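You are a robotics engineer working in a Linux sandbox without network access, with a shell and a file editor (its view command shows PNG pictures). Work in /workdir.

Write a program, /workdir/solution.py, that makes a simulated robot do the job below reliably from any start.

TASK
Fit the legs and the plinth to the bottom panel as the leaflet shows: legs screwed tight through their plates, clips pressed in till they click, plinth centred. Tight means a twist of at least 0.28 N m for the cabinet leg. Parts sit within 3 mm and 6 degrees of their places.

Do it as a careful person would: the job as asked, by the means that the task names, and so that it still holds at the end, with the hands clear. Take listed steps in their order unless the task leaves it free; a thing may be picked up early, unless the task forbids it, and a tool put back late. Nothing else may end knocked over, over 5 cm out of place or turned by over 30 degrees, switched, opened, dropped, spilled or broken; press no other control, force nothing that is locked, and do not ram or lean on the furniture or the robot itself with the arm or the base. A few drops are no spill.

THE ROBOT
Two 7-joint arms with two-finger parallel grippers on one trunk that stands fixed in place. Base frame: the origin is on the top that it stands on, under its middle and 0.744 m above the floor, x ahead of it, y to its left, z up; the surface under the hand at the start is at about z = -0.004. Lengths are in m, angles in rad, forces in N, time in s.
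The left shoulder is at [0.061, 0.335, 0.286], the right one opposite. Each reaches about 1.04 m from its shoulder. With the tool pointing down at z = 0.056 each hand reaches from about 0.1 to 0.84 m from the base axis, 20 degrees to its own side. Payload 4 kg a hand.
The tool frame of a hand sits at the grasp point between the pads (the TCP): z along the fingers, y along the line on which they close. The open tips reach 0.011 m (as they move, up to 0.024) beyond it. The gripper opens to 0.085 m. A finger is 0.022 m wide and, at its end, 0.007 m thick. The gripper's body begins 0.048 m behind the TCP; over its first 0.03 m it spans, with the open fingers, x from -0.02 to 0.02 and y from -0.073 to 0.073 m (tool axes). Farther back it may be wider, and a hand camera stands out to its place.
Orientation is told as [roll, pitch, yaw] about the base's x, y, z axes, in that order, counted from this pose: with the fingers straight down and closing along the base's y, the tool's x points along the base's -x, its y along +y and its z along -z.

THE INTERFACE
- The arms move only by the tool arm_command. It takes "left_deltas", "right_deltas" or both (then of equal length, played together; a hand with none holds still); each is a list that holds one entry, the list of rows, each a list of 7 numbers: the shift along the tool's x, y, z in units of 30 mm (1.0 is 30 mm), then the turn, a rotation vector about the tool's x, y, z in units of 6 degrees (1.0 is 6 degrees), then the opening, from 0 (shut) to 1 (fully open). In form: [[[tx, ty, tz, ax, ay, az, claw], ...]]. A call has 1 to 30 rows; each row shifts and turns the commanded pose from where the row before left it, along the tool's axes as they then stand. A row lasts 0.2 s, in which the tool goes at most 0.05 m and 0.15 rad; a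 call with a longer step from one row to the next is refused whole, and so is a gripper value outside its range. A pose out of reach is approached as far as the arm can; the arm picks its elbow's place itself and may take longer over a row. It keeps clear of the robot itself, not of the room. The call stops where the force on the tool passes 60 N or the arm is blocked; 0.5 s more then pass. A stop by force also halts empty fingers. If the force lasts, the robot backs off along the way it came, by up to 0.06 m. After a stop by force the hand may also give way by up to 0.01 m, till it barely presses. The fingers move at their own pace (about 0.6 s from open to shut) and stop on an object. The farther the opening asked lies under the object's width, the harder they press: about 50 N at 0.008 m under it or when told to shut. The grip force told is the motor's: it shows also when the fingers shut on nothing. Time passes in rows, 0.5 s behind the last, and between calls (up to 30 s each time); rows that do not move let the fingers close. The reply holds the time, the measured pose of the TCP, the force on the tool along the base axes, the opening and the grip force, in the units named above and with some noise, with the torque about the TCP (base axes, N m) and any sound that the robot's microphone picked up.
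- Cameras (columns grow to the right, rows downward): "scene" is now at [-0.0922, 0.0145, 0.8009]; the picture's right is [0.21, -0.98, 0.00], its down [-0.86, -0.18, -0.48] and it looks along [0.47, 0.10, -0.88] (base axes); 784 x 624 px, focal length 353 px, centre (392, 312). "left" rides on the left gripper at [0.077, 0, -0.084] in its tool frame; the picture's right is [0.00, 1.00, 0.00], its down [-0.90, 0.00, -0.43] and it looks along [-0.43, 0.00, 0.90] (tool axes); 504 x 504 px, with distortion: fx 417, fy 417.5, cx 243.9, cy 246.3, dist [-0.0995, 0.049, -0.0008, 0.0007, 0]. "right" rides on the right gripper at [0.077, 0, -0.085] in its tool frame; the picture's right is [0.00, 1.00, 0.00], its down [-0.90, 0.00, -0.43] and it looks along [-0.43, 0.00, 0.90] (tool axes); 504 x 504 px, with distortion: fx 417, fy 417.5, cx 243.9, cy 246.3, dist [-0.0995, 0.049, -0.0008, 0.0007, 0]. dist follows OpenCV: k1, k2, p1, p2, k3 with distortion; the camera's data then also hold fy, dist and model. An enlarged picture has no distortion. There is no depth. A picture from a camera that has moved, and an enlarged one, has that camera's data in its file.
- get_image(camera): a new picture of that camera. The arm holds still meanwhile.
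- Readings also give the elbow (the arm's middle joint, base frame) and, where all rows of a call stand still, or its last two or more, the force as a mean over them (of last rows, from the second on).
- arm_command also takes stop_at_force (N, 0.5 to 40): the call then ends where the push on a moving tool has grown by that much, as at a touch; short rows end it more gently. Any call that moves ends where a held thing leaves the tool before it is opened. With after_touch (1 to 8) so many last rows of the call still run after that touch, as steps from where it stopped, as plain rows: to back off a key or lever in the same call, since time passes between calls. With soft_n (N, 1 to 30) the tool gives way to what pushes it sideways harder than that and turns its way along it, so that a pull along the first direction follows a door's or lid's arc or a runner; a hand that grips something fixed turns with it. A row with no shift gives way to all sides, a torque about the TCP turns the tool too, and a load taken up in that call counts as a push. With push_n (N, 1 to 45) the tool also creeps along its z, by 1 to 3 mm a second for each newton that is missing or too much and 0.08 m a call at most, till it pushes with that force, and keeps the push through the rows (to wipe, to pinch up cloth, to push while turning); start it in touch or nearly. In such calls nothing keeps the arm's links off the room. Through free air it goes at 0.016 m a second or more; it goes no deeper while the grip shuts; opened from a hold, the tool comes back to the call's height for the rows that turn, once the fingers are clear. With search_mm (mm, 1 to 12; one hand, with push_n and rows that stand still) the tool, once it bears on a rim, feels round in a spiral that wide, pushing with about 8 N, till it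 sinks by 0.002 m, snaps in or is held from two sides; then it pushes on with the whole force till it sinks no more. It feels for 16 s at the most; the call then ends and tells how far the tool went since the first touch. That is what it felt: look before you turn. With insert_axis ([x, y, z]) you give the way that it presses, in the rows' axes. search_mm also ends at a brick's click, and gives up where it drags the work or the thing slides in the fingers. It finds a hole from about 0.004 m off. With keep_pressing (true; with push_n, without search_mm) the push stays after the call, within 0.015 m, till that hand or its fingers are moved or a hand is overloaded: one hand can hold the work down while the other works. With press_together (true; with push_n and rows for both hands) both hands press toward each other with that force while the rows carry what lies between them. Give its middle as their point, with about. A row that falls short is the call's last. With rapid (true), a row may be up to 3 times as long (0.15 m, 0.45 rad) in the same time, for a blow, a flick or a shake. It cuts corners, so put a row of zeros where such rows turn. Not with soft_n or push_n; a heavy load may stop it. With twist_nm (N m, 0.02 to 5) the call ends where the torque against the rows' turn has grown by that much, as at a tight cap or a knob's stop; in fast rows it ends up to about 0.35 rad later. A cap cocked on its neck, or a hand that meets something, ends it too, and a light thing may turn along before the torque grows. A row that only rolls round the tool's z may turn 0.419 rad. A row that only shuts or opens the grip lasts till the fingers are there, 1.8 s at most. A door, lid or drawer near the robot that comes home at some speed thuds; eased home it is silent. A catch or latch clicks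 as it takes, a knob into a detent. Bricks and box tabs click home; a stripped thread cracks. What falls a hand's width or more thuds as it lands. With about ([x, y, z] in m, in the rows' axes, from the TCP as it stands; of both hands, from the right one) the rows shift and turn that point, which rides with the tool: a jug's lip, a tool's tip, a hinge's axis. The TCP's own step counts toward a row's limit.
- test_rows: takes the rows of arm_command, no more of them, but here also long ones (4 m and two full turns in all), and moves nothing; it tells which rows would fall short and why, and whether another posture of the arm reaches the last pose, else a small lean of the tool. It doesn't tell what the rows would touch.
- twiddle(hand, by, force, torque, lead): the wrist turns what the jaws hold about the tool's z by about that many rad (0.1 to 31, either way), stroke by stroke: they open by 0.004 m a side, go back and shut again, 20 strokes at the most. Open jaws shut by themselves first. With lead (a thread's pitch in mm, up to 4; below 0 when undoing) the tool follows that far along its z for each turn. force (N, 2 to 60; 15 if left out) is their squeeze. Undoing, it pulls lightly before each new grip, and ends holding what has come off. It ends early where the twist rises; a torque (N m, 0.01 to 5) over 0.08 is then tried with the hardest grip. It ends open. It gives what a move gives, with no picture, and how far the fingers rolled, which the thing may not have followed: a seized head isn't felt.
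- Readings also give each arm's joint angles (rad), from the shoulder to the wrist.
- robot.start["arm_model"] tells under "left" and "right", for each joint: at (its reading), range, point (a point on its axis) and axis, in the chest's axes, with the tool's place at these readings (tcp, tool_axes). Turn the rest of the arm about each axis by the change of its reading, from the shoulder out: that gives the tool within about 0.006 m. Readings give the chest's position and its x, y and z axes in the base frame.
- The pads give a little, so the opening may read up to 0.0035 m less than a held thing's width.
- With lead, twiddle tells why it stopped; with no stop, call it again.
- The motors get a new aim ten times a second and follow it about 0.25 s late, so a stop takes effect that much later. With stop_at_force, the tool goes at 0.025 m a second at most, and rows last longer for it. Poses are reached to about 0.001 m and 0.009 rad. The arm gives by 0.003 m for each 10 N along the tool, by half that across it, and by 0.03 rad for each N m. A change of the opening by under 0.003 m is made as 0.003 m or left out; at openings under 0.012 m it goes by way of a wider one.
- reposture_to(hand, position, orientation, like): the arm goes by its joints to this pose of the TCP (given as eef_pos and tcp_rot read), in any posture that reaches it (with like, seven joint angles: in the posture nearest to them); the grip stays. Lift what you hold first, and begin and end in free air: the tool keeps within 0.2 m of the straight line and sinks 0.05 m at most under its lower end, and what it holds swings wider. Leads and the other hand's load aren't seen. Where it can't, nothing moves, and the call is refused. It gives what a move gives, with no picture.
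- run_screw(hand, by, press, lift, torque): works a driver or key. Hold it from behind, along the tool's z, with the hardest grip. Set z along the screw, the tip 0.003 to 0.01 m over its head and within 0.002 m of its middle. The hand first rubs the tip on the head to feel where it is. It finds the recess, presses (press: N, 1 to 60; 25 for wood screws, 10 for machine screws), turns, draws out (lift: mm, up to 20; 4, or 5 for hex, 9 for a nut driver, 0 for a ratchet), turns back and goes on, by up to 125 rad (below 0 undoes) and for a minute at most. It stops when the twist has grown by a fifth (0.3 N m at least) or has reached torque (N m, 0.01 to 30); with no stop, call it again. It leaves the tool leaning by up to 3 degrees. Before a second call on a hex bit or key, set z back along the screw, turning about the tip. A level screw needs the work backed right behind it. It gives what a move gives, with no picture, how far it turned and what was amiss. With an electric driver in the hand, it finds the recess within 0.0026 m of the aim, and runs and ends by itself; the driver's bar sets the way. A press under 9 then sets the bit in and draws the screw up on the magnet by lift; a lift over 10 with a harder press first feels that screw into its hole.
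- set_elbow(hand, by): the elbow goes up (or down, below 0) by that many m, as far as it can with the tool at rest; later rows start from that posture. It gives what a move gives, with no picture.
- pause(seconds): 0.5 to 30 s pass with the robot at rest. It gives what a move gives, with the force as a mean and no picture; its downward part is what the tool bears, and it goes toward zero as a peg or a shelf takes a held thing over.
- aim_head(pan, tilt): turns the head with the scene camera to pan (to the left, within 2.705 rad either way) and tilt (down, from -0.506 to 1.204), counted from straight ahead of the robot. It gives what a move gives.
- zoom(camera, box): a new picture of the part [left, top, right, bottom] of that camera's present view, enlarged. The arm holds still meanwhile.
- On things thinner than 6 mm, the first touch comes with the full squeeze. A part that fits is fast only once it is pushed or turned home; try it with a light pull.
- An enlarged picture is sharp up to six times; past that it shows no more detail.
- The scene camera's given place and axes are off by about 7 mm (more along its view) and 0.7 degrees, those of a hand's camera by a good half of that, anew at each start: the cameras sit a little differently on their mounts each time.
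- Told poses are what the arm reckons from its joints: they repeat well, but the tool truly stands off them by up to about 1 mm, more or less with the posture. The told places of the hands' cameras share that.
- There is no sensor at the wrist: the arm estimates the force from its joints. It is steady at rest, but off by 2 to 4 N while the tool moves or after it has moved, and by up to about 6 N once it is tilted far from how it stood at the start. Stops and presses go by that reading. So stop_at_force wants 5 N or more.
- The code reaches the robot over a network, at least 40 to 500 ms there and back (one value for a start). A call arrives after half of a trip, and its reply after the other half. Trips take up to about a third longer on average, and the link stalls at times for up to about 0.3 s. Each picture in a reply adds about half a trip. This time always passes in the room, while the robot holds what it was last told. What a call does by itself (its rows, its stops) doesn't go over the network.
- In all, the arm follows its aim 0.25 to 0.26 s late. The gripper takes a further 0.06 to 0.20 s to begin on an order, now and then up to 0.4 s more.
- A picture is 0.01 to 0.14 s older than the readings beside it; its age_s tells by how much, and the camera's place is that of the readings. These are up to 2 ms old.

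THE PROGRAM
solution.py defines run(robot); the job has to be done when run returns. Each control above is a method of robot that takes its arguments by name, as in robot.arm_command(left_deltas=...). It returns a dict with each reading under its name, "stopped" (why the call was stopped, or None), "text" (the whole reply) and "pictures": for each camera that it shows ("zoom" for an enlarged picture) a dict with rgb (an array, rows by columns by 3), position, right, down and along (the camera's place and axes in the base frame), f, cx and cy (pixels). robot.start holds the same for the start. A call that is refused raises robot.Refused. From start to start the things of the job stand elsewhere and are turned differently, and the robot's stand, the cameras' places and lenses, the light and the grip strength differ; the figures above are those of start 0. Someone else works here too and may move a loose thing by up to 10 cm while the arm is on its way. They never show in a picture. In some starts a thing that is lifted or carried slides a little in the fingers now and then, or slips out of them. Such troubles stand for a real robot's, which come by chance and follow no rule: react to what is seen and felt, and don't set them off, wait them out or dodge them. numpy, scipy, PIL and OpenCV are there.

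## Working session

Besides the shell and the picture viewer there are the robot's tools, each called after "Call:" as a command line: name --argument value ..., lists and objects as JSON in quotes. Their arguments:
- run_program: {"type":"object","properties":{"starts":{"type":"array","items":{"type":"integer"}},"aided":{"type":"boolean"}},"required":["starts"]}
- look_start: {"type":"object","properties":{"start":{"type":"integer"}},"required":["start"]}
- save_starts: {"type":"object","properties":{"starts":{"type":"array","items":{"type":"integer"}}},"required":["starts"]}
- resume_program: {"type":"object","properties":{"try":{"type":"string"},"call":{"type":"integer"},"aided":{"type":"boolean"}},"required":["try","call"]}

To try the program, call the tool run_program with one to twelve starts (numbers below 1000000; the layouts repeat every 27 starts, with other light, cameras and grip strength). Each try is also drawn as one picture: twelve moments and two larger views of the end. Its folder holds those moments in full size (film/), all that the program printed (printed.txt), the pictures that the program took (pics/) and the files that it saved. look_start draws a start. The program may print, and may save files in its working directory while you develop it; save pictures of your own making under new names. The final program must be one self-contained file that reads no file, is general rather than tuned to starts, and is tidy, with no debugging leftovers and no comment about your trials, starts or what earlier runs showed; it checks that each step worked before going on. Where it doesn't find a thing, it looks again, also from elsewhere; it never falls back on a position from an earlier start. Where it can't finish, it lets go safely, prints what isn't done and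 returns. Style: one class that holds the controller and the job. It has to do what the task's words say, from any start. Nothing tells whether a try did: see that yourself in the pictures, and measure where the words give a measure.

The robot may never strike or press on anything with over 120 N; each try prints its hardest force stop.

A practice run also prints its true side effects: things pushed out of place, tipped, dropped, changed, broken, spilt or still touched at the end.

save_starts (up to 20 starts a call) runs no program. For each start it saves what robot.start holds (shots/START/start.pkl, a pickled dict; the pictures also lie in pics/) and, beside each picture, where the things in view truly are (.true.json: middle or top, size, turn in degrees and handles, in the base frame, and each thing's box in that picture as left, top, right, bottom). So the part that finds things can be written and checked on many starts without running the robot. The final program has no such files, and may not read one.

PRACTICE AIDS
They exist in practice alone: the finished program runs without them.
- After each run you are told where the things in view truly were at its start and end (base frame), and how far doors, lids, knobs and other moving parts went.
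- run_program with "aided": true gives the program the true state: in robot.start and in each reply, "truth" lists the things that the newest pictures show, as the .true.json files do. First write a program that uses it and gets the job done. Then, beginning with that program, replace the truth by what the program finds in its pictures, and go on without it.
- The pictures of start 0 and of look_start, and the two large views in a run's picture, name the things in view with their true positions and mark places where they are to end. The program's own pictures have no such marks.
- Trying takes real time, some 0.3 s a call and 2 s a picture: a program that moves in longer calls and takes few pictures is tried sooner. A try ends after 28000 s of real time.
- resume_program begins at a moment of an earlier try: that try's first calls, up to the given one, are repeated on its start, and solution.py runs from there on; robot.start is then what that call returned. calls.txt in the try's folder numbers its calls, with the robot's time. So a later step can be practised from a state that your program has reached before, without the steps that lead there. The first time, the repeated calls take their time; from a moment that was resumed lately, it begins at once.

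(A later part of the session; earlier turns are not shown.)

```bash
cd /workdir && cat dev/trace.py dev/lib.py dev/full.py dev/res.py dev/v.py dev/moved.py dev/insp.py dev/t23.py dev/t13.py dev/t22.py dev/sub.py tr.sh; ls runs | tail -20; ls runs/023_start25
```

```text
# ======== dev tracing
import time as _time, pickle as _pickle
np.set_printoptions(precision=4,suppress=True,linewidth=170)
def show(T): return 'p=(%.1f %.1f %.1f) r=(%.1f %.1f %.1f)'%(*place_of(T)*1e3,*np.degrees(turn_of(T)))
_LOG=open('trace.txt','w',buffering=1); _T0=_time.time(); _VIEWS=open('views.pkl','wb'); _N=[0]
def log(*a): print(*a,file=_LOG)
_call=PlinthBaseJob.call
def _traced(self,name,**k):
    t=_time.time(); c0=self.state.get('clock')
    h=k.get('hand') or ('left' if 'left_deltas' in k else 'right' if 'right_deltas' in k else None)
    q0=self.posture(h) if h else None
    try: r=_call(self,name,**k)
    except RuntimeError as e: log('   REFUSED',name,e,{a:np.round(b,3) if isinstance(b,list) else b for a,b in k.items() if 'deltas' not in a}); raise
    _N[0]+=1
    if h and name!='test_rows':
        extra={a:b for a,b in k.items() if 'deltas' not in a and a not in('hand','position','orientation','like')}
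        if 'like' in k: extra='dq %.2f off %.2f q %s'%(np.abs(q0-k['like']).max(),np.abs(self.posture(h)-k['like']).max(),np.round(self.posture(h),2))
        news={a:b for a,b in r.items() if not a.startswith(('left','right','chest','head','hardest','stops so')) and a not in('text','pictures','truth','clock','stopped')}
        log('   #%d t=%.1f(+%.1f) real %.0f(+%.1f)'%(_N[0],r['clock'],r['clock']-c0,_time.time()-_T0,_time.time()-t),name[:9],h[0],'p',r[h+'_eef_pos'],'F',r[h+'_force'],'T',r[h+'_wrist_torque'],'w',r[h+'_opening'],r[h+'_grasp_force'],extra or '',('STOP '+r['stopped']) if r['stopped'] else '',news or '')
    return r
PlinthBaseJob.call=_traced
_look=PlinthBaseJob.look; _NV=[0]
def _tlook(self,camera,*a,**k):
    v=_look(self,camera,*a,**k); import sys,glob
    v.n=_NV[0]; _NV[0]+=1
    d={a:b for a,b in vars(v).items() if a not in('colour','rgb','blind','soft')}
    d.update(blind=cv2.imencode('.png',v.blind)[1],file=max(glob.glob('pics/*_zoom.png'),key=lambda f:int(f[5:].split('_')[0])),camera=camera,why=[n for n in (sys._getframe(i).f_code.co_name for i in (1,2,3,4)) if n not in('_l2','_tlook','<listcomp>','<genexpr>')][0],truth=self.state.get('truth'),
             state={a:b for a,b in self.state.items() if a.startswith(('left_','right_','clock'))},bench=self.bench,top=self.top,mount=dict(self.mount),told=dict(self.told_mount),
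             parts=[dict(vars(p)) for p in self.things],held={h:(dict(vars(x)) if x else None) for h,x in self.held.items()})
    _pickle.dump(d,_VIEWS); _VIEWS.flush()
    log('   view',v.n,camera,d['why'],d['file'])
    return v
PlinthBaseJob.look=_tlook
def _watch(name):
    f=getattr(PlinthBaseJob,name)
    def g(self,*a,**k):
        t=_time.process_time(); log('>',name,*[np.round(x,3) if isinstance(x,np.ndarray) and x.ndim==1 else (x.kind,np.round(place_of(x.pose),3)) if hasattr(x,'kind') else x if isinstance(x,(str,int,float)) else '' for x in a])
        try: return f(self,*a,**k)
        except RuntimeError as e: log('FAIL',name,e); raise
    setattr(PlinthBaseJob,name,g)
for _n in ('scan','make_room','inspect','pick','set_down','tighten','insert','press','centre','review','search','recover','plan_pick','advance','deliver','hand_over','stand_clear'):
    if hasattr(PlinthBaseJob,_n): _watch(_n)
def checkpoint(j,tag=''):
    d={a:b for a,b in vars(j).items() if a not in('robot','field','first','state')}
    d['first']={c:SimpleNamespace(pose=v.pose,f=v.f,centre=v.centre,size=v.size) for c,v in j.first.items()}
    d['state']={a:b for a,b in j.state.items() if a!='pictures'}; d['heights']=cv2.imencode('.png',(j.heights*1e4).astype(np.uint16))[1]
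    _pickle.dump(d,open('ck_%d.pkl'%_N[0],'wb')); log('CHECKPOINT',_N[0],tag)
def restore(robot,run,n):
    j=PlinthBaseJob.__new__(PlinthBaseJob); vars(j).update(_pickle.load(open('/workdir/runs/%s/ck_%d.pkl'%(run,n),'rb')))
    j.heights=cv2.imdecode(j.heights,-1).astype(np.float32)*1e-4
    j.robot=robot; j.state.update(robot.start); j.map_obstacles(); _N[0]=n
    return j
def evaluate(j):
    tr=j.state.get('truth')
    if not tr: return
    P=[t for t in tr if t['name']=='bottom panel']
    if not P: return print('EVAL no panel in view')
    P=P[0]; T=shift(P['centre'])@turn(Z,np.radians(P['yaw']))@shift(0.008*Z)
    if T[:3,0]@j.panel.pose[:3,0]<0: T=T@turn(Z,np.pi)
    out=''
    for name,kind in (('leg plate','plate'),('cabinet leg','leg'),('plinth clip','clip'),('plinth board','plinth')):
        C=np.array([t['centre'] for t in tr if t['name']==name] or [(9,9,9)]); C=apply(inverse(T),C)
        E=np.array([min(C-place_of(s,middle_of(SHAPES[kind])),key=length) for s in SEATS[kind]])*1e3
        out+=' %s xy%.1f z%.0f'%(kind,length(E[:,:2]).max(),np.abs(E[:,2]).max())
    print('EVAL',out); log('EVAL',out)
import glob,json,pickle,sys,time,os
open('/workdir/tmp/all.py','w').write(''.join(open(_f).read() for _f in sorted(glob.glob('/workdir/src/*.py'))))
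exec(compile(open('/workdir/tmp/all.py').read(),'/workdir/tmp/all.py','exec'))
np.set_printoptions(precision=4,suppress=True,linewidth=170)
def load(path,corr=np.eye(4)):
    d=json.load(open(path.replace('.png','.json'))); d['rgb']=cv2.imread(path)[...,::-1].copy()
    if 'dist' in d:
        K=np.array([[d['f'],0,d['cx']-.5],[0,d['fy'],d['cy']-.5],[0,0,1]]); K2=K.copy(); K2[1,1]=d['f']
        d['rgb']=cv2.undistort(d['rgb'],K,np.array(d['dist']),None,K2)
    return make_view(d,corr)
def draw(view,items,k=1):
    im=cv2.resize(np.ascontiguousarray(view.rgb[...,::-1]),None,fx=k,fy=k,interpolation=cv2.INTER_CUBIC)
    for shape,pose in items:
        idx,px,n,o=drawn_edges(shape,pose,view)
        for p,oo in zip(px,o): cv2.circle(im,tuple(int(v) for v in np.round(((p+.5)*k-.5)*16)),14,(0,255,0) if oo else (255,255,0),-1,cv2.LINE_AA,4)
    return im
def sheet(ims,cols,out='/workdir/tmp/a.png',size=None):
    if size: ims=[cv2.resize(i,None,fx=size/max(i.shape[:2]),fy=size/max(i.shape[:2]),interpolation=cv2.INTER_AREA) for i in ims]
    H=max(i.shape[0] for i in ims); W=max(i.shape[1] for i in ims)
    ims=[cv2.copyMakeBorder(i,0,H-i.shape[0],0,W-i.shape[1],0) for i in ims]
    while len(ims)%cols: ims.append(np.zeros_like(ims[0]))
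    cv2.imwrite(out,np.vstack([np.hstack(ims[k:k+cols]) for k in range(0,len(ims),cols)]))
def show(T): return 'p=%s r=%s'%(np.round(place_of(T)*1e3,2),np.round(np.degrees(turn_of(T)),2))
M0=shift([0.0767,-0.0005,-0.0833]); M0[:3,:3]=np.c_[[0,1,0],unit(np.array([-0.9025,0,-0.4307])),unit(np.array([-0.4307,0,0.9025]))]
def records(run):
    run=run if run.startswith('/') else '/workdir/runs/'+run
    f=open(run+'/views.pkl','rb'); out=[]
    while True:
        try: d=pickle.load(f)
        except (EOFError,pickle.UnpicklingError): return out
        d['run']=run; out.append(d)
def unpack(d):
    v=load(d['run']+'/'+d['file'])
    for a,b in d.items(): setattr(v,a,b)
    v.blind=cv2.imdecode(d['blind'],0); return v
def offline(d):
    "a job object in the state of a recorded view"
    s=int(d['run'].split('start')[-1])%27
    j=PlinthBaseJob(SimpleNamespace(start=pickle.load(open(f'/workdir/shots/{s}/start.pkl','rb'))))
    j.state.update(d['state']); j.bench=d['bench']; j.top=d['top']; j.mount=d['mount']; j.told_mount=d['told']
    j.things=[SimpleNamespace(**p) for p in d['parts']]; j.held={h:(SimpleNamespace(**x) if x else None) for h,x in d['held'].items()}
    return j
KIND={'bottom panel':'panel','leg plate':'plate','cabinet leg':'leg','plinth clip':'clip','plinth board':'plinth'}
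def centre_of(kind): c=SHAPES[kind].corners; return (c.min(0)+c.max(0))/2
def upright_truth(t): k=KIND[t['name']]; return shift(t['centre'])@turn(Z,np.radians(t['yaw']))@shift(-centre_of(k))
DATA=sorted([os.path.basename(r) for r in glob.glob('/workdir/runs/01[012]_start*') if not r.endswith(('010_start0','011_start23'))],key=lambda r:int(r.split('start')[1]))
def scans_of(run):
    R=records(run)[9:]; S=[[unpack(d) for d in R[i:i+3]] for i in range(0,len(R)-2,3)]
    return [s for s in S if s[0].pose[2,3]>0.36],[s for s in S if s[0].pose[2,3]<=0.36],R[0]['bench'],all_truth(run)
def map_image(H,bench,u,truth=(),k=330):
    g=np.moveaxis(np.mgrid[0:int(0.8*k),0:int(1.5*k)],0,-1)/k
    P=(bench.back-g[...,:1])*bench.way+(u+0.75-g[...,1:])*bench.along
    im=cv2.applyColorMap((np.sqrt(H[cell_of(P)].clip(0)/0.28)*255).astype(np.uint8),cv2.COLORMAP_TURBO)
    for t in truth:
        c=np.array(t['centre'])
        if KIND.get(t['name']) in('plate','leg','clip'): cv2.circle(im,(int((u+0.75-c@bench.along)*k),int((bench.back-c@bench.way)*k)),3,(255,255,255),1)
    return im
def all_truth(run):
    tr=pickle.load(open('/workdir/runs/'+run+'/truth.pkl','rb')) if os.path.exists('/workdir/runs/'+run+'/truth.pkl') else []
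    for f in glob.glob('/workdir/shots/%d/pics/*.true.json'%(int(run.split('start')[1])%27)): tr+=json.load(open(f))['things']
    return list({(t['name'],tuple(t['centre'])):t for t in tr if 'centre' in t}.values())
def world(run,seated=('plate','leg')):
    "an offline job with the recorded stock, the given kinds already in their seats"
    import copy
    if '_W' not in globals(): globals()['_W']=pickle.load(open('/workdir/tmp/worlds.pkl','rb'))
    j=offline(records(run)[9]); j.things,j.heights,j.top=copy.deepcopy(_W[run]); j.panel=j.things[0]
    j.top=[x for x in all_truth(run) if x['name']=='bottom panel'][0]['foot_top_z'][0]; j.panel.pose[2,3]=j.top+0.016
    for kind in RESTING:
        for p in sorted(j.loose(kind),key=lambda p:-p.merit)[len(SEATS[kind]):]: j.forget(p)
    for p in j.things:
        if p.kind in RESTING:
            if p.kind=='leg': p.pose=rolled_level(p.pose)
            sunk=j.top-apply(p.pose,SHAPES[p.kind].corners)[:,2].min(); p.pose=shift(sunk*(sunk>-0.006)*Z)@p.pose
    for kind in seated:
        for p,s in zip(j.loose(kind),SEATS[kind]): p.seat=s; p.fast=True
    j.move_panel(j.panel.pose); return j
def top_view(j,k=400,label=''):
    H=j.heights.copy()
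    for p in j.things: stamp(H,SHAPES[p.kind],shift(-j.top*Z)@p.pose)
    b=j.bench; u=place_of(j.panel.pose)@b.along
    im=map_image(H,b,u,(),k); at=lambda c:(int((u+0.75-c@b.along)*k),int((b.back-c@b.way)*k))
    for a in j.arm.values(): cv2.circle(im,at(a.points[0]),int(0.05*k),(255,255,255),-1)
    cv2.circle(im,at(0*X),int(0.05*k),(128,128,128),-1)
    for c in apply(j.panel.pose,CLIP_SEATS): cv2.circle(im,at(c),4,(0,0,255),-1)
    for p in j.loose('clip'): cv2.arrowedLine(im,at(middle(p)),at(middle(p)+0.06*p.pose[:3,2]),(0,0,255),2,tipLength=0.3)
    cv2.putText(im,label,(4,20),0,0.7,(255,255,255),2); return im
def why_not(j,hand,tool,width,play):
    near=length(place_of(tool,-0.31*Z)-j.arm[hand].points[1])
    if tool[2,2]>-0.3 or abs(tool[2,1])>0.53: return ' '
    balls=np.vstack([hand_balls(width+2*play),hand_balls(width)[FINGER_TIPS]]); balls[:,3]+=0.004*(balls[:,3]>0.01)
    B=carried_balls(balls,tool[None])
    if field_gap(j.field,B-[0,0,j.top,0]).min()<0: return 't'
    if ball_gap(B,MAST_BALLS)[0]<0: return 'm'
    if j.room_gap(B)[0]<0: return '_' if (B[0,:,2]-B[0,:,3]).min()<j.top+0.001 else 'w'
    if j.hand_gap(balls,tool[None])[0]<0: return 'c'
    if near>0.73: return 'f'
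    if near<0.23: return 'n'
    path=np.stack([lifted(tool,HOVER),tool])[None]
    c=j.best_posture(hand,path)[1][0]
    if c<np.inf: return str(min(int(c),9))
    a,room=solve_posture(j.arm[hand],np.repeat(path[0],5,0),np.tile(SWINGS,2)); room=room.reshape(2,5).min(0)
    if room.max()<0.03: return 'j'
    return 'a'
def ck(run,n=None):
    "an offline job at a checkpoint (the last one at or before call n)"
    ns=sorted(int(f.split('_')[-1][:-4]) for f in glob.glob('/workdir/runs/%s/ck_*.pkl'%run)); n=max(k for k in ns if n is None or k<=n)
    j=PlinthBaseJob.__new__(PlinthBaseJob); vars(j).update(pickle.load(open('/workdir/runs/%s/ck_%d.pkl'%(run,n),'rb')))
    j.heights=cv2.imdecode(j.heights,-1).astype(np.float32)*1e-4; j.map_obstacles(); j.n=n; return j
def run(robot):
    j=PlinthBaseJob(robot); j.work(); checkpoint(j,'end'); evaluate(j)
def run(robot):
    run,n=open('/workdir/tmp/resume.txt').read().split()
    j=restore(robot,run,int(n))
    for a,b in dict(mishaps=0,reviewed={'panel','plate','leg'},random=np.random.default_rng(0)).items(): vars(j).setdefault(a,b)
    for p in j.things+[h for h in j.held.values() if h]:
        for a,b in vars(make_thing(p.kind,p.pose)).items(): vars(p).setdefault(a,b)
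    j.work(); checkpoint(j,'end'); evaluate(j)
# usage: v.py run n1 n2 ...  : recorded views with the believed things drawn in
exec(open('/workdir/dev/lib.py').read())
run=sorted(glob.glob('/workdir/runs/'+sys.argv[1]+'*'))[0]; R={d['n']:d for d in records(run)}; ims=[]
ns=[int(a) for a in sys.argv[2:] if a.isdigit()] or [n for n,d in R.items() if d['why'] in sys.argv[2:]]
for n in ns:
    d=R[n]; v=unpack(d); e=R.get(n+1,d)
    items=[(SHAPES[p['kind']],p['pose']) for p in e['parts']]
    h=e['held'].get(d['camera']) or d['held'].get(d['camera'])
    if h and d['held'].get(d['camera']): items.append((SHAPES[h['kind']],v.tool@h['pose']))
    im=draw(v,[] if 'raw' in sys.argv else items); cv2.putText(im,'%d %s'%(n,d['why']),(4,16),0,0.55,(255,0,255),2); ims.append(im)
c=min(len(ims),4 if len(ims)>6 else 3); sheet(ims,c,size=min(504,1400//c))
# usage: moved.py run : when things other than the handled one moved, by the truth
exec(open('/workdir/dev/lib.py').read())
for a in sys.argv[1:]:
  run=sorted(glob.glob('/workdir/runs/'+a+'*'))[0]; last={}; print(run[14:])
  for d in records(run):
    tr=d['truth'] or []
    if isinstance(tr,dict): tr=sum([v if isinstance(v,list) else v.get('things',[]) for v in tr.values()],[])
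    for t in tr:
        if t['name'] in('bottom panel','plinth board','plinth rest','leg holder','plate holder') and 'centre' in t:
            c=np.array(t['centre']); o=last.get(t['name'])
            if o is not None and length(c-o[0])>0.004: print(' ',t['name'],'views',o[1],d['n'],d['why'],'t',d['state']['clock'],np.round((c-o[0])*1e3),round(t['yaw']-o[2]))
            last[t['name']]=(c,d['n'],t['yaw'])
# dataset of inspections: (run, first view n, kind, prior place, share, merit, error to truth)
import re
NAME={v:k for k,v in KIND.items()}
def inspections(pat):
    out=[]
    for r in sorted(glob.glob('/workdir/runs/'+pat)):
        R={d['n']:d for d in records(r)}; L=open(r+'/trace.txt').read().split('\n'); ns=[]
        for l in L:
            if l.startswith('> inspect'): prior=np.array(eval(l[l.index('array(')+6:l.rindex(']')+1])); ns=[]
            if l.startswith('   view'): ns.append(int(l.split()[1]))
            if l.startswith('seen') and 'plinth' not in l:
                k=l.split()[1]; v=[float(x) for x in re.findall(r'-?\d+\.\d+',l)[:8]]; T=shift(np.array(v[:3])*1e-3)@turn(np.radians(v[3:6]))
                ds=[R[n] for n in ns[-3:]]; c=place_of(T,centre_of(k)); p=min([p for p in ds[0]['parts'] if p['kind']==k],key=lambda p:length(place_of(p['pose'])-prior))
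                tr=min([t for d in ds for t in d['truth'] or [] if t['name']==NAME[k]] or [dict(centre=c+1)],key=lambda t:length(np.array(t['centre'])-c))
                out.append(SimpleNamespace(run=r[14:],n=ns[-3],kind=k,prior=p['pose'],pose=T,share=v[6],merit=v[7],truth=tr,err=length(np.array(tr['centre'])-c)*1e3,ds=ds))
    return out
exec(open('dev/lib.py').read()); exec(open('dev/insp.py').read())
I=inspections('02[03]_*')
for k in RESTING:
    A=[i for i in I if i.kind==k]; good=[i for i in A if i.err<4]
    print(k,len(A),'good',len(good),'share',np.percentile([i.share for i in good],(0,10,50,90)),'merit',np.percentile([i.merit for i in good],(0,10,50,90)))
    print('   ',' | '.join('%s:%d %.2f/%.2f e%.0f'%(i.run[2]+i.run[9:],i.n,i.share,i.merit,min(i.err,999)) for i in A if i.err>=4))
# offline planning of given kinds: t13.py kinds layouts...
exec(open('dev/lib.py').read())
LINE=[]
log=lambda *a:LINE.append(' '.join(map(str,a)))
kinds=sys.argv[1].split(','); K=list(SEATS)
for run in DATA:
    if (len(sys.argv)>2 and run.split('start')[1] not in sys.argv[2:]): continue
    j=world(run,K[:K.index(kinds[0])]); line=run[9:]; t=time.time(); j.see_held=lambda h:None
    def setq(h,q): j.state[h+'_joint angles']=list(q)
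    def put(pl,tag):
        global line; p=j.held[pl.hand]; j.held[pl.hand]=None; p.pose=pl.goal; j.things.append(p); setq(pl.hand,pl.over); line+='%s%.1f'%(tag,pl.cost)
        if tag=='=': p.seat=inverse(j.panel.pose)@pl.goal; line+='/%.0f'%np.degrees(np.arccos(-(pl.goal@pl.grasp)[2,2]))
    def ho(pl):
        global line; g=other_hand(pl.hand); p=j.held[g]; j.held={g:None,pl.hand:p}; p.pose=inverse(pl.grasp); p.final=pl.final; j.state[pl.hand+'_opening']=pl.width; setq(g,pl.offer); setq(pl.hand,pl.over); line+='H%.1f'%pl.cost
    j.insert=lambda pl:put(pl,'='); j.set_down=lambda pl:put(pl,'_'); j.hand_over=ho
    for kind in kinds:
        line+=' |'
        parts=sorted(j.loose(kind),key=lambda p:-p.merit)[:len(SEATS[kind])]; fails=0
        while parts and fails<len(parts):
            p=parts.pop(0); line+=' '
            for k in range(8):
                if p.seat is not None: break
                if any(j.held.values()):
                    try: j.deliver('left' if j.held['left'] else 'right'); continue
                    except RuntimeError as e: line+=str(e); j.held=dict.fromkeys(HANDS); break
                try: pl=j.plan_pick(p)
                except RuntimeError: line+='NONE%s'%np.round(middle(p)[:2],2); parts.append(p); fails+=1; break
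                line+='%s%s'%(pl.hand[0],LINE[-1].split()[3]); fails=0; j.forget(p); j.held[pl.hand]=p; p.pose=inverse(pl.grasp); p.final=pl.final; p.share=1; j.state[pl.hand+'_opening']=pl.width; setq(pl.hand,pl.over)
        for p,s in zip(parts,j.free_seats(kind)): p.seat=s
        j.move_panel(j.panel.pose)
        for p in j.seated(kind):
            try:
                if kind=='leg': s,h=j.plan_tightening(p); line+=' T%s/%s%.1f/%.0f'%(LINE[-1].split()[1],s.hand[0],s.arc,np.degrees(turn_of(s.grasp@FINGERS_DOWN)[1]))
                if kind=='clip': s=j.plan_touch(p,PRESSES,0); line+=' P%.1f'%s.cost
            except RuntimeError: line+=' NOFAST'
    print(line,round(time.time()-t),flush=True)
exec(open('dev/lib.py').read())
ims=[]
for a in sys.argv[1:]:
  for r in sorted(glob.glob('runs/'+a)):
    r=r[5:]; ns=sorted(int(f.split('_')[-1][:-4]) for f in glob.glob('/workdir/runs/%s/ck_*.pkl'%r))
    if len(ns)<2: continue
    j=ck(r,ns[1]); ims.append(top_view(j,310,r[9:])); print(r,' '.join('%s%.2f'%(p.kind[:3]+p.kind[-1],p.merit) for p in j.things))
sheet(ims,3)
def sub(f,a,b,n=1):
    f=f if f.startswith('/') else '/workdir/src/'+f
    s=open(f).read(); assert s.count(a)>=1,(f,a); assert n==0 or s.count(a)==n,(s.count(a),a); open(f,'w').write(s.replace(a,b))
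def redef(f,name,new):
    "replace a whole def (top-level or method) by new text"
    import re
    f=f if f.startswith('/') else '/workdir/src/'+f
    L=open(f).read().split('\n')
    i=[k for k,l in enumerate(L) if re.match(r'\s*def '+name+r'\(',l)]; assert len(i)==1,(name,i); i=i[0]
    ind=len(L[i])-len(L[i].lstrip()); j=i+1
    while j<len(L) and (not L[j].strip() or len(L[j])-len(L[j].lstrip())>ind): j+=1
    while not L[j-1].strip(): j-=1
    new=new.strip('\n')
    if not new:
        while j<len(L) and not L[j].strip(): j+=1
    open(f,'w').write('\n'.join(L[:i]+(new.split('\n') if new else [])+L[j:]))
#!/bin/bash
# compact trace
grep -hv "^   view\|reposture\|^left_\|^right_\|^clock\|^chest\|^head\|make_room\|^> scan" $(ls -d /workdir/runs/$1* | head -1)/trace.txt | sed 's/real [0-9]*([+0-9.]*) //; s/arm_comma //; s/STOP stopped in row \([0-9]*\) ([a-z ]*): \(.\{30\}\).*/STOP \1 \2/' | cut -c1-${2:-260}
018_start2
019_start2
020_start12
020_start2
020_start23
020_start9
021_start2
022_start9
023_start0
023_start1
023_start11
023_start13
023_start17
023_start25
023_start26
023_start3
023_start4
023_start6
023_start7
023_start8
calls.txt
ck_0.pkl
ck_108.pkl
ck_120.pkl
ck_135.pkl
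ck_145.pkl
ck_160.pkl
ck_171.pkl
ck_178.pkl
ck_192.pkl
ck_199.pkl
ck_216.pkl
ck_238.pkl
ck_254.pkl
ck_265.pkl
ck_282.pkl
ck_294.pkl
ck_303.pkl
ck_319.pkl
ck_333.pkl
ck_348.pkl
ck_360.pkl
ck_367.pkl
ck_424.pkl
ck_464.pkl
ck_489.pkl
ck_546.pkl
ck_569.pkl
ck_626.pkl
ck_670.pkl
ck_68.pkl
ck_686.pkl
ck_699.pkl
ck_713.pkl
ck_717.pkl
ck_735.pkl
ck_748.pkl
ck_761.pkl
ck_779.pkl
ck_785.pkl
ck_797.pkl
ck_804.pkl
ck_816.pkl
ck_823.pkl
ck_83.pkl
ck_835.pkl
ck_842.pkl
ck_854.pkl
ck_861.pkl
ck_93.pkl
film
film.png
pics
printed.txt
solution.py
trace.txt
views.pkl
```

View /workdir/start0/pics/000_scene.png

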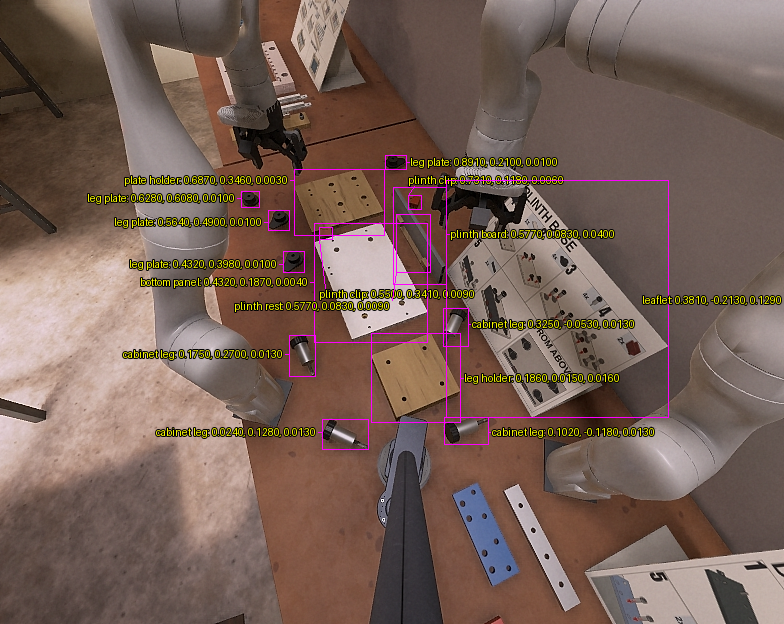

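```bash
cd /workdir && export OMP_NUM_THREADS=1; python3 dev/moved.py 023_start25 023_start6 023_start0 023_start1 023_start3; for s in 25 6 0 1; do echo == $s; sort runs/023_start$s/printed.txt | uniq -c | sort -rn | cut -c1-170; done
```

```text
023_start25
  bottom panel views 146 147 look_at t 1055.3 [15.  3.  0.] -7
  plinth board views 210 211 look_at t 1758.4 [ 1. -1. 79.] 0
  plinth board views 211 212 look_at t 1766.0 [-210.  124.   14.] -15
  plinth board views 214 215 insert t 1771.8 [ 27. -12.  30.] 0
  plinth board views 215 216 look_at t 1781.9 [ -26.   12. -108.] 0
023_start6
  bottom panel views 189 190 look_at t 1156.4 [-19.  10.   0.] -13
023_start0
  plinth board views 257 258 look_at t 1843.7 [ 0.  1. 80.] 0
  plinth board views 258 259 look_at t 1847.8 [-192.  179.    6.] -6
  plinth board views 260 261 look_at t 1851.2 [-5. -3. -1.] 0
  plinth board views 262 263 look_at t 1854.4 [5. 3. 7.] 0
  plinth board views 263 264 insert t 1856.0 [ 15. -26.  30.] 0
  plinth board views 264 265 look_at t 1865.4 [ -13.   27. -108.] 0
023_start1
  bottom panel views 166 167 tighten t 1121.6 [-3.  4.  0.] 0
  plinth board views 220 221 look_at t 1698.3 [-1. -1. 79.] 0
  plinth board views 221 222 look_at t 1703.4 [-255.   22.   15.] -4
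  plinth board views 223 224 look_at t 1710.2 [ 2.  5. -7.] -1
  plinth board views 224 225 insert t 1712.4 [ 28. -10.  31.] 0
  plinth board views 225 226 look_at t 1723.8 [ -27.    8. -104.] 1
023_start3
== 25
      2 Trying again: the panel is not where it was
      2 Trying again: the leg has been moved
      1 Trying again: the plinth has slid in the fingers
      1 Trying again: the fingers did not close on the part
      1 Trying again: reposture_to was refused: it found no way there; nothing moved
      1 Trying again: no clear way for the right arm
      1 EVAL  plate xy1.4 z0 leg xy0.8 z0 clip xy0.9 z0 plinth xy14.4 z0
      1 All parts are fitted.
== 6
     30 Trying again: no way to take the clip to a seat
      2 Trying again: the panel is not where it was
      2 Trying again: no clear way for the left arm
      1 Trying again: the plate does not go in
      1 Trying again: the leg has been moved
      1 Trying again: the fingers did not close on the part
      1 Not done: clip, plinth
      1 EVAL  plate xy1.3 z0 leg xy1.1 z0 clip xy108.8 z8 plinth xy285.9 z14
== 0
      8 Trying again: no clear way for the right arm
      7 Trying again: no clear way for the left arm
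      4 Trying again: the panel is not where it was
      2 Trying again: the plinth has slid in the fingers
      1 Trying again: the plate is not where it was
      1 Trying again: the plate does not go in
      1 Trying again: stopped (left hand): the held thing left the tool; the commanded pose is now the measured one
      1 EVAL  plate xy1.6 z0 leg xy1.3 z0 clip xy0.4 z1 plinth xy1.0 z0
      1 All parts are fitted.
== 1
      8 Trying again: the panel is not where it was
      1 Trying again: the plinth has slid in the fingers
      1 EVAL  plate xy1.3 z1 leg xy1.1 z1 clip xy0.4 z0 plinth xy0.4 z0
      1 All parts are fitted.
```

```bash
cd /workdir && grep -n "view 14[4-8] " runs/023_start25/trace.txt; awk '/view 144 /,/view 148 /' runs/023_start25/trace.txt | cut -c1-230; echo; awk '/view 187 /,/view 191 /' runs/023_start6/trace.txt | cut -c1-230
```

```text
728:   view 144 right look_at pics/473_zoom.png
733:   view 145 left look_at pics/477_zoom.png
736:   view 146 left look_at pics/479_zoom.png
782:   view 147 left look_at pics/513_zoom.png
792:   view 148 left scan pics/517_zoom.png
   view 144 right look_at pics/473_zoom.png
before grasp p=(1.3 1.1 -0.0) r=(-0.0 0.0 0.3) 0.39
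   #432 t=940.9(+3.4) real 2066(+1.9) arm_comma r p [0.4123, 0.0508, 0.1058] F [0.6, 1.4, 0.6] T [-0.12, 0.02, 0.15] w 0.056 0.0 {'stop_at_force': 9}  
   #433 t=942.9(+2.0) real 2070(+3.3) arm_comma r p [0.4122, 0.0504, 0.1063] F [0.3, 1.6, 0.3] T [-0.19, 0.1, 0.1] w 0.0412 69.6   
   #434 t=943.9(+1.0) real 2072(+2.3) arm_comma l p [0.4494, 0.2729, 0.1783] F [2.1, -1.0, 0.9] T [0.0, 0.36, 0.11] w 0.0553 0.1   
   view 145 left look_at pics/477_zoom.png
before grasp p=(-0.0 -0.4 -0.0) r=(-0.0 0.0 -0.0) 0.53
   #436 t=945.5(+1.6) real 2076(+2.7) arm_comma l p [0.4499, 0.2747, 0.1389] F [0.7, 0.2, 1.8] T [-0.15, 0.21, 0.04] w 0.0553 0.1   
   view 146 left look_at pics/479_zoom.png
before grasp p=(-0.0 -0.3 -0.0) r=(-0.0 0.0 -0.0) 0.53
   #438 t=948.8(+3.3) real 2084(+6.2) arm_comma l p [0.4498, 0.2751, 0.1043] F [1.7, 0.8, 1.7] T [-0.2, 0.18, 0.06] w 0.0553 0.1 {'stop_at_force': 9}  
   #439 t=951.5(+2.7) real 2089(+5.6) arm_comma l p [0.4497, 0.2748, 0.1043] F [-0.5, 1.0, 1.0] T [-0.14, -0.01, 0.06] w 0.0553 0.0   
   #440 t=953.4(+1.9) real 2094(+4.2) arm_comma l p [0.4496, 0.2748, 0.1044] F [-0.1, 0.4, 1.0] T [-0.01, 0.02, 0.07] w 0.0412 69.4   
   #441 t=957.9(+4.5) real 2108(+14.0) arm_comma l p [0.4491, 0.2737, 0.1043] F [0.4, -3.4, 6.1] T [-0.31, 0.37, 0.1] w 0.0412 68.6 {'twist_nm': 0.48}  
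stroke 2.4071587021331675 0 [-0.7 -1.4  0. ] [ 0.4 -3.4  6.1] [0.3 4.1 0.2]
   #442 t=959.5(+1.6) real 2113(+5.0) arm_comma l p [0.4489, 0.2738, 0.1041] F [0.5, 0.7, 0.6] T [-0.13, 0.05, 0.09] w 0.0556 0.1   
   #443 t=964.0(+4.5) real 2126(+13.3) arm_comma l p [0.4506, 0.2763, 0.1029] F [0.7, -0.5, 0.9] T [-0.08, 0.16, 0.02] w 0.0556 0.0   
   #444 t=965.4(+1.4) real 2130(+4.1) arm_comma l p [0.4503, 0.276, 0.103] F [0.6, -0.7, 0.8] T [-0.07, 0.02, -0.03] w 0.0416 69.5   
   #445 t=970.6(+5.2) real 2146(+16.0) arm_comma l p [0.4494, 0.2736, 0.1027] F [-2.4, -3.9, 7.4] T [-0.8, 0.15, 0.1] w 0.0416 70.2 {'twist_nm': 0.48}  
stroke 4.820280952348702 0 [-0.4 -1.5 -1.6] [-2.4 -3.9  7.4] [1.  5.4 0.5]
   #446 t=972.3(+1.7) real 2150(+4.7) arm_comma l p [0.449, 0.2736, 0.1026] F [0.3, 1.7, 1.6] T [-0.17, 0.07, 0.06] w 0.0556 0.1   
   #447 t=976.7(+4.4) real 2163(+12.8) arm_comma l p [0.4515, 0.2776, 0.1023] F [0.4, 0.5, 0.7] T [-0.18, 0.13, -0.02] w 0.0556 0.0   
   #448 t=978.7(+2.0) real 2169(+5.7) arm_comma l p [0.4512, 0.2774, 0.1027] F [-0.4, -0.3, 0.8] T [-0.22, -0.01, 0.04] w 0.042 69.4   
   #449 t=983.1(+4.4) real 2183(+13.5) arm_comma l p [0.4503, 0.2732, 0.102] F [-2.9, -7.1, 3.9] T [-0.95, 0.07, 0.14] w 0.042 69.6 {'twist_nm': 0.48}  
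stroke 7.245300188358399 0 [ 0.5 -1.9 -2.3] [-2.9 -7.1  3.9] [1.9 8.1 0.5]
   #450 t=985.2(+2.1) real 2189(+6.0) arm_comma l p [0.4499, 0.272, 0.1021] F [0.1, 0.1, -0.5] T [-0.03, 0.06, -0.01] w 0.056 0.1   
   #451 t=989.8(+4.6) real 2203(+14.4) arm_comma l p [0.4512, 0.2814, 0.1027] F [0.1, 0.4, 1.6] T [-0.13, 0.09, 0.11] w 0.056 0.0   
   #452 t=992.7(+2.9) real 2211(+8.0) arm_comma l p [0.451, 0.2812, 0.1031] F [0.2, 0.8, 1.8] T [-0.23, 0.05, 0.06] w 0.0416 68.9   
   #453 t=997.2(+4.5) real 2225(+13.7) arm_comma l p [0.4496, 0.2736, 0.1022] F [-3.5, -13.1, 3.6] T [-0.87, 0.16, 0.09] w 0.0416 68.7 {'twist_nm': 0.48}  
stroke 9.664219700366552 0 [-0.2 -1.5 -2.1] [ -3.5 -13.1   3.6] [ 3.2 12.8 -1.4]
   #454 t=999.6(+2.4) real 2232(+6.9) arm_comma l p [0.4487, 0.2701, 0.1023] F [0.3, 0.1, 0.1] T [-0.11, 0.22, -0.01] w 0.0556 0.0   
   #455 t=1004.1(+4.5) real 2246(+13.9) arm_comma l p [0.4523, 0.2862, 0.1033] F [-0.2, 0.4, 0.8] T [-0.2, 0.04, 0.02] w 0.0556 0.0   
   #456 t=1006.0(+1.9) real 2251(+5.0) arm_comma l p [0.452, 0.2858, 0.1033] F [0.5, -0.5, 0.8] T [-0.1, 0.12, -0.01] w 0.0412 70.1   
   #457 t=1011.6(+5.6) real 2268(+17.3) arm_comma l p [0.4499, 0.2744, 0.1026] F [-3.3, -20.4, 3.1] T [-0.86, 0.19, 0.32] w 0.0412 69.7 {'twist_nm': 0.48}  
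stroke 12.085241318495521 0 [ 0.1 -0.7 -1.7] [ -3.3 -20.4   3.1] [ 5.  19.4 -0.4]
   #458 t=1014.3(+2.7) real 2275(+7.6) arm_comma l p [0.4483, 0.2682, 0.1025] F [0.9, -1.8, 0.2] T [0.11, 0.19, 0.07] w 0.0556 0.0   
   #459 t=1018.7(+4.4) real 2294(+18.9) arm_comma l p [0.4531, 0.2945, 0.1041] F [-0.5, 2.6, 2.4] T [-0.18, 0.19, 0.07] w 0.0556 0.0   
   #460 t=1020.7(+2.0) real 2301(+6.7) arm_comma l p [0.4538, 0.2926, 0.1035] F [-0.5, 0.5, 2.0] T [-0.21, 0.04, 0.09] w 0.0 55.8   
FAIL tighten the fingers did not close on the part
FAIL advance the fingers did not close on the part
> recover
   #461 t=1022.1(+1.4) real 2305(+4.3) arm_comma l p [0.4529, 0.2933, 0.1032] F [-1.6, -0.2, 2.1] T [0.12, 0.07, 0.03] w 0.0075 0.1   
   #462 t=1023.8(+1.7) real 2310(+5.1) arm_comma l p [0.4528, 0.2931, 0.1789] F [1.1, -0.9, -0.7] T [0.08, 0.25, 0.04] w 0.0081 0.2   
   #463 t=1025.5(+1.7) real 2313(+2.7) arm_comma r p [0.4125, 0.0511, 0.1061] F [1.6, 0.9, -0.8] T [0.15, -0.02, -0.1] w 0.0488 0.1   
   #464 t=1027.2(+1.7) real 2314(+1.0) arm_comma r p [0.4122, 0.0507, 0.1818] F [1.1, 1.2, -2.2] T [0.02, 0.23, -0.38] w 0.0488 0.0   
CHECKPOINT 464 leg
> advance leg
> tighten ('leg', array([0.406, 0.055, 0.038]))
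twist 3.1 right 0.8 p=(0.0 0.0 65.5) r=(0.0 0.0 0.0) hold p=(-4.6 0.0 69.7) r=(0.0 -20.0 0.0) 0.2239999999999999
> make_room left 
   #465 t=1047.9(+20.7) real 2341(+9.5) reposture l p [0.3494, 0.3873, 0.3858] F [-0.4, 0.4, 0.0] T [-0.19, -0.09, 0.03] w 0.0081 0.1 dq 0.70 off 0.01 q [-0.2  -0.15 -0.    1.75  0.    1.4  -1.48]  
   #466 t=1050.5(+2.6) real 2343(+1.5) reposture r p [0.4054, 0.0557, 0.1788] F [0.5, 0.5, -1.3] T [-0.18, 0.18, 0.11] w 0.0488 0.0 dq 0.53 off 0.01 q [ 0.84  0.6   0.    1.44 -0.    1.1  -1.29]  
   #467 t=1053.9(+3.4) real 2345(+1.8) reposture l p [0.4566, 0.2742, 0.1789] F [0.7, 0.4, 2.5] T [-0.04, 0.22, 0.01] w 0.0081 0.1 dq 0.96 off 0.03 q [ 0.69  0.31  0.92  2.15 -0.82  0.74 -1.63]  
   #468 t=1055.3(+1.4) real 2345(+0.9) arm_comma l p [0.4566, 0.2742, 0.1791] F [0.6, 0.3, 2.4] T [-0.04, 0.2, 0.02] w 0.0556 0.0   
   view 147 left look_at pics/513_zoom.png
before grasp p=(-4.6 1.1 -0.0) r=(0.0 -0.0 -0.0) 0.10
FAIL tighten the leg has been moved
FAIL advance the leg has been moved
> recover
> scan [0.379 0.174 0.036] 0.36
> make_room right 
   #470 t=1059.3(+4.0) real 2349(+2.0) reposture r p [0.4498, -0.2503, 0.4628] F [-0.1, 1.7, 0.3] T [-0.27, 0.02, -0.04] w 0.0488 0.1 dq 0.64 off 0.01 q [ 0.21  0.15  0.01  1.2  -0.01  1.7  -1.28]  
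   #471 t=1063.1(+3.8) real 2351(+2.0) reposture l p [0.3619, 0.1289, 0.2831] F [-0.7, 0.3, -0.5] T [0.01, 0.03, -0.04] w 0.0556 0.2 dq 0.95 off 0.01 q [ 1.57  0.3   0.91  1.76  0.13  1.26 -1.77]  
   #472 t=1064.5(+1.4) real 2352(+0.8) arm_comma l p [0.362, 0.1288, 0.2831] F [0.9, 0.2, 0.1] T [0.01, 0.23, 0.04] w 0.0852 0.0   
   view 148 left scan pics/517_zoom.png

   view 187 left look_at pics/606_zoom.png
before grasp p=(-0.3 -0.4 -0.0) r=(0.0 -0.0 -0.8) 0.58
   #562 t=1034.6(+3.3) real 2268(+1.7) arm_comma l p [0.3718, 0.4276, 0.1018] F [0.5, -1.0, 1.4] T [-0.04, 0.13, 0.05] w 0.0551 0.0 {'stop_at_force': 9}  
   #563 t=1036.4(+1.8) real 2271(+3.0) arm_comma l p [0.3719, 0.4277, 0.1022] F [1.5, -1.2, 1.2] T [-0.06, -0.21, 0.06] w 0.0415 39.8   
   #564 t=1037.6(+1.2) real 2274(+3.0) arm_comma r p [0.3273, 0.2086, 0.1763] F [-0.3, 3.2, -0.3] T [-0.35, 0.01, 0.12] w 0.0557 0.0   
   view 188 right look_at pics/611_zoom.png
before grasp p=(-0.9 1.2 -0.0) r=(0.0 0.0 -0.0) 0.46
   #566 t=1039.4(+1.8) real 2279(+3.5) arm_comma r p [0.3294, 0.2071, 0.1363] F [-2.3, 2.7, -0.9] T [-0.41, -0.34, 0.02] w 0.0557 0.2   
   view 189 right look_at pics/613_zoom.png
before grasp p=(-0.8 1.4 -0.0) r=(0.0 0.0 -0.1) 0.49
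   #568 t=1042.5(+3.1) real 2288(+7.2) arm_comma r p [0.3284, 0.206, 0.101] F [-2.5, 2.1, 0.1] T [-0.25, -0.3, 0.03] w 0.0557 0.1 {'stop_at_force': 9}  
   #569 t=1045.1(+2.6) real 2294(+6.2) arm_comma r p [0.3283, 0.2064, 0.1012] F [0.2, 3.5, 1.0] T [-0.56, 0.09, -0.08] w 0.0557 0.0   
   #570 t=1046.9(+1.8) real 2299(+4.8) arm_comma r p [0.3276, 0.2068, 0.1011] F [-1.2, 3.6, -0.1] T [-0.29, 0.09, -0.07] w 0.0415 40.8   
   #571 t=1051.3(+4.4) real 2312(+13.2) arm_comma r p [0.3285, 0.2075, 0.1007] F [-0.8, 5.0, 0.8] T [-0.13, -0.08, -0.12] w 0.0415 40.8 {'twist_nm': 0.48}  
stroke 2.405192304517621 0 [ 0.1  1.5 -0.3] [-0.8  5.   0.8] [ 1.4 -4.3  1.1]
   #572 t=1052.5(+1.2) real 2315(+3.1) arm_comma r p [0.3285, 0.2063, 0.0989] F [-0.6, 2.7, -2.3] T [-0.26, -0.15, -0.06] w 0.0551 0.0   
   #573 t=1056.8(+4.3) real 2326(+10.9) arm_comma r p [0.3278, 0.2059, 0.1014] F [-1.1, 3.2, -0.8] T [-0.47, -0.11, -0.08] w 0.0551 0.1   
   #574 t=1058.5(+1.7) real 2331(+4.6) arm_comma r p [0.3279, 0.2064, 0.1019] F [-0.2, 3.0, -0.6] T [-0.37, 0.01, -0.08] w 0.0415 41.0   
   #575 t=1062.9(+4.4) real 2345(+14.1) arm_comma r p [0.3287, 0.2078, 0.1014] F [-0.9, 4.8, 0.1] T [-0.07, -0.23, -0.2] w 0.0415 40.5 {'twist_nm': 0.48}  
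stroke 4.811341860877702 0 [0.3 1.8 0.4] [-0.9  4.8  0.1] [-0.9 -3.7  0.5]
   #576 t=1064.5(+1.6) real 2349(+4.5) arm_comma r p [0.3287, 0.2078, 0.1012] F [0.2, 2.1, -0.4] T [-0.25, 0.01, -0.19] w 0.0551 0.0   
   #577 t=1068.9(+4.4) real 2360(+11.0) arm_comma r p [0.3273, 0.2043, 0.099] F [-0.7, 0.8, 0.1] T [-0.07, -0.07, -0.01] w 0.0551 0.0   
   #578 t=1070.2(+1.3) real 2364(+3.7) arm_comma r p [0.3266, 0.205, 0.1002] F [-3.6, 1.8, 2.0] T [-0.15, -0.15, -0.01] w 0.0412 40.9   
   #579 t=1074.6(+4.4) real 2378(+14.1) arm_comma r p [0.3297, 0.2078, 0.0997] F [-0.3, 8.8, 2.1] T [-0.26, -0.29, -0.02] w 0.0412 40.7 {'twist_nm': 0.48}  
stroke 7.209320245585271 0 [ 1.3  1.8 -1.3] [-0.3  8.8  2.1] [-0.6 -5.1 -0.1]
   #580 t=1076.2(+1.6) real 2383(+4.9) arm_comma r p [0.3298, 0.2079, 0.0995] F [-1.4, 3.0, 0.0] T [-0.41, -0.16, -0.05] w 0.056 0.1   
   #581 t=1080.5(+4.3) real 2395(+11.6) arm_comma r p [0.3259, 0.2029, 0.0992] F [-1.1, 1.5, 2.8] T [-0.21, -0.08, 0.0] w 0.056 0.0   
   #582 t=1082.4(+1.9) real 2400(+5.4) arm_comma r p [0.326, 0.2032, 0.0995] F [-1.6, 3.8, 0.6] T [-0.35, 0.04, 0.06] w 0.0412 40.5   
   #583 t=1086.8(+4.4) real 2414(+14.5) arm_comma r p [0.3286, 0.2078, 0.0992] F [1.3, 12.9, 1.5] T [-0.02, -0.53, -0.09] w 0.0412 40.2 {'twist_nm': 0.48}  
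stroke 9.6112334883939 0 [ 0.2  1.8 -1.8] [ 1.3 12.9  1.5] [ -0.2 -10.1   0.3]
   #584 t=1089.0(+2.2) real 2421(+7.0) arm_comma r p [0.3287, 0.209, 0.099] F [-0.9, 3.1, 0.5] T [-0.44, -0.06, -0.05] w 0.056 0.1   
   #585 t=1093.4(+4.4) real 2435(+13.1) arm_comma r p [0.3267, 0.1992, 0.0986] F [0.0, 2.7, 1.3] T [-0.36, 0.02, -0.03] w 0.056 0.0   
   #586 t=1094.8(+1.4) real 2439(+4.5) arm_comma r p [0.3244, 0.2018, 0.1003] F [-2.0, 7.0, 0.7] T [-0.41, -0.03, -0.07] w 0.0415 40.7   
   #587 t=1100.8(+6.0) real 2460(+20.9) arm_comma r p [0.3272, 0.2074, 0.1] F [3.2, 17.2, -0.4] T [-0.13, -0.41, 0.0] w 0.0412 40.9 {'twist_nm': 0.48}  
stroke 12.016206967482088 0 [-1.2  1.4 -1. ] [ 3.2 17.2 -0.4] [ -1.9 -15.5   2. ]
   #588 t=1103.4(+2.6) real 2468(+8.4) arm_comma r p [0.3278, 0.2115, 0.0999] F [-0.7, 1.3, -0.5] T [-0.09, -0.1, 0.1] w 0.056 0.1   
   #589 t=1107.9(+4.5) real 2482(+14.0) arm_comma r p [0.3257, 0.1954, 0.0991] F [-0.9, 5.7, -0.9] T [-0.3, -0.01, -0.16] w 0.0563 1.5   
   #590 t=1109.7(+1.8) real 2488(+6.0) arm_comma r p [0.3234, 0.1985, 0.1014] F [-2.8, 8.2, 3.1] T [0.16, 0.01, -0.17] w 0.0412 40.7   
   #591 t=1117.3(+7.6) real 2515(+27.1) arm_comma r p [0.3281, 0.2051, 0.1011] F [4.0, 22.6, -0.1] T [0.11, -0.37, 0.13] w 0.0412 40.5 {'twist_nm': 0.48}  
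stroke 14.419160837848533 0 [-0.3 -0.9  0.1] [ 4.  22.6 -0.1] [ -2.1 -21.7   0.1]
   #592 t=1120.0(+2.7) real 2524(+8.6) arm_comma r p [0.3294, 0.2112, 0.1012] F [-0.3, 2.3, -0.4] T [-0.22, 0.04, 0.09] w 0.0551 0.1   
   #593 t=1124.4(+4.4) real 2539(+15.5) arm_comma r p [0.3232, 0.1913, 0.0982] F [-2.0, 6.7, -1.7] T [-0.55, 0.0, -0.21] w 0.0557 1.4   
   #594 t=1126.2(+1.8) real 2545(+6.0) arm_comma r p [0.322, 0.1937, 0.1003] F [-2.5, 5.9, 2.7] T [-0.04, 0.03, 0.06] w 0.0412 40.4   
   #595 t=1132.2(+6.0) real 2566(+20.8) arm_comma r p [0.3266, 0.2025, 0.1] F [6.2, 26.9, -0.1] T [0.18, -0.24, 0.12] w 0.0412 41.0 {'twist_nm': 0.48}  
stroke 16.82419171457463 0 [-1.8 -3.5 -1. ] [ 6.2 26.9 -0.1] [ -3.9 -25.9   2. ]
   #596 t=1134.7(+2.5) real 2574(+7.9) arm_comma r p [0.3278, 0.2108, 0.1005] F [-1.4, 3.6, 0.2] T [-0.48, -0.17, 0.05] w 0.056 0.0   
   #597 t=1138.9(+4.2) real 2590(+15.8) arm_comma r p [0.3313, 0.184, 0.0964] F [5.2, 3.3, -0.5] T [-0.23, 0.09, -0.23] w 0.0557 0.0   
   #598 t=1140.4(+1.5) real 2595(+5.0) arm_comma r p [0.3264, 0.1835, 0.0959] F [0.0, 2.3, 0.3] T [-0.17, 0.11, -0.06] w 0.0 32.5   
FAIL tighten the fingers did not close on the part
FAIL advance the fingers did not close on the part
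> recover
   #599 t=1142.0(+1.6) real 2598(+3.5) arm_comma l p [0.3714, 0.4277, 0.1019] F [0.3, -2.6, 0.1] T [0.02, 0.0, -0.05] w 0.0496 0.0   
   #600 t=1143.5(+1.5) real 2599(+1.1) arm_comma l p [0.3713, 0.4278, 0.1775] F [0.0, -1.9, 0.0] T [0.1, 0.07, 0.02] w 0.0496 0.1   
   #601 t=1144.7(+1.2) real 2600(+0.8) arm_comma r p [0.3264, 0.1835, 0.0958] F [0.0, 2.4, 0.3] T [-0.23, 0.1, -0.05] w 0.0081 0.1   
   #602 t=1146.3(+1.6) real 2601(+1.0) arm_comma r p [0.3263, 0.183, 0.17] F [-1.6, 2.9, -0.4] T [-0.36, -0.26, -0.08] w 0.0081 0.2   
CHECKPOINT 602 leg
> advance leg
> tighten ('leg', array([0.274, 0.447, 0.036]))
twist 3.6 left 1.2 p=(0.0 0.0 65.5) r=(0.0 0.0 0.0) hold p=(0.0 0.0 70.5) r=(0.0 0.0 0.0) 0.24530796970339136
> make_room right 
   #603 t=1151.3(+5.0) real 2606(+2.6) reposture r p [0.4486, 0.0718, 0.4972] F [0.1, 2.0, -1.1] T [-0.21, 0.16, -0.07] w 0.0081 0.0 dq 0.49 off 0.01 q [ 0.8   0.45 -0.01  0.69  0.    1.7  -0.47]  
   #604 t=1152.9(+1.6) real 2608(+1.3) reposture l p [0.2744, 0.4469, 0.176] F [1.6, -1.9, -0.5] T [0.09, 0.39, 0.03] w 0.0496 0.0 dq 0.22 off 0.11 q [-0.39  0.04  0.12  2.31 -0.01  0.79 -1.65]  
   #605 t=1155.1(+2.2) real 2609(+1.2) reposture r p [0.3271, 0.2086, 0.1813] F [-1.0, 2.1, 1.1] T [-0.34, -0.06, 0.11] w 0.0081 0.0 dq 0.43 off 0.03 q [ 1.1   0.8  -0.03  1.07  0.02  1.28 -0.79]  
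   #606 t=1156.4(+1.3) real 2610(+0.8) arm_comma r p [0.3273, 0.2085, 0.1817] F [-0.9, 1.9, 1.1] T [-0.32, -0.04, 0.09] w 0.0557 0.1   
   view 190 right look_at pics/655_zoom.png
before grasp p=(-0.8 3.4 -0.0) r=(-0.0 0.0 0.1) 0.15
FAIL tighten the leg has been moved
FAIL advance the leg has been moved
> recover
> scan [0.301 0.328 0.034] 0.36
> make_room right 
   #608 t=1160.0(+3.6) real 2613(+1.7) reposture r p [0.2547, 0.1759, 0.9448] F [1.4, 1.2, 0.1] T [0.42, 0.06, 0.22] w 0.0557 0.0 dq 0.67 off 0.09 q [ 1.15  0.13 -0.09  0.48  0.04  1.01 -0.8 ]  
   #609 t=1163.6(+3.6) real 2615(+2.0) reposture l p [0.2949, 0.2839, 0.2967] F [0.5, -0.3, 0.0] T [-0.08, 0.18, 0.04] w 0.0496 0.0 dq 0.97 off 0.40 q [ 0.18 -0.   -0.4   1.97  0.31  1.4  -2.24]  
   #610 t=1164.9(+1.3) real 2616(+0.8) arm_comma l p [0.2949, 0.284, 0.2966] F [0.6, -0.3, 0.1] T [-0.08, 0.2, 0.05] w 0.0853 0.0   
   view 191 left scan pics/659_zoom.png
```

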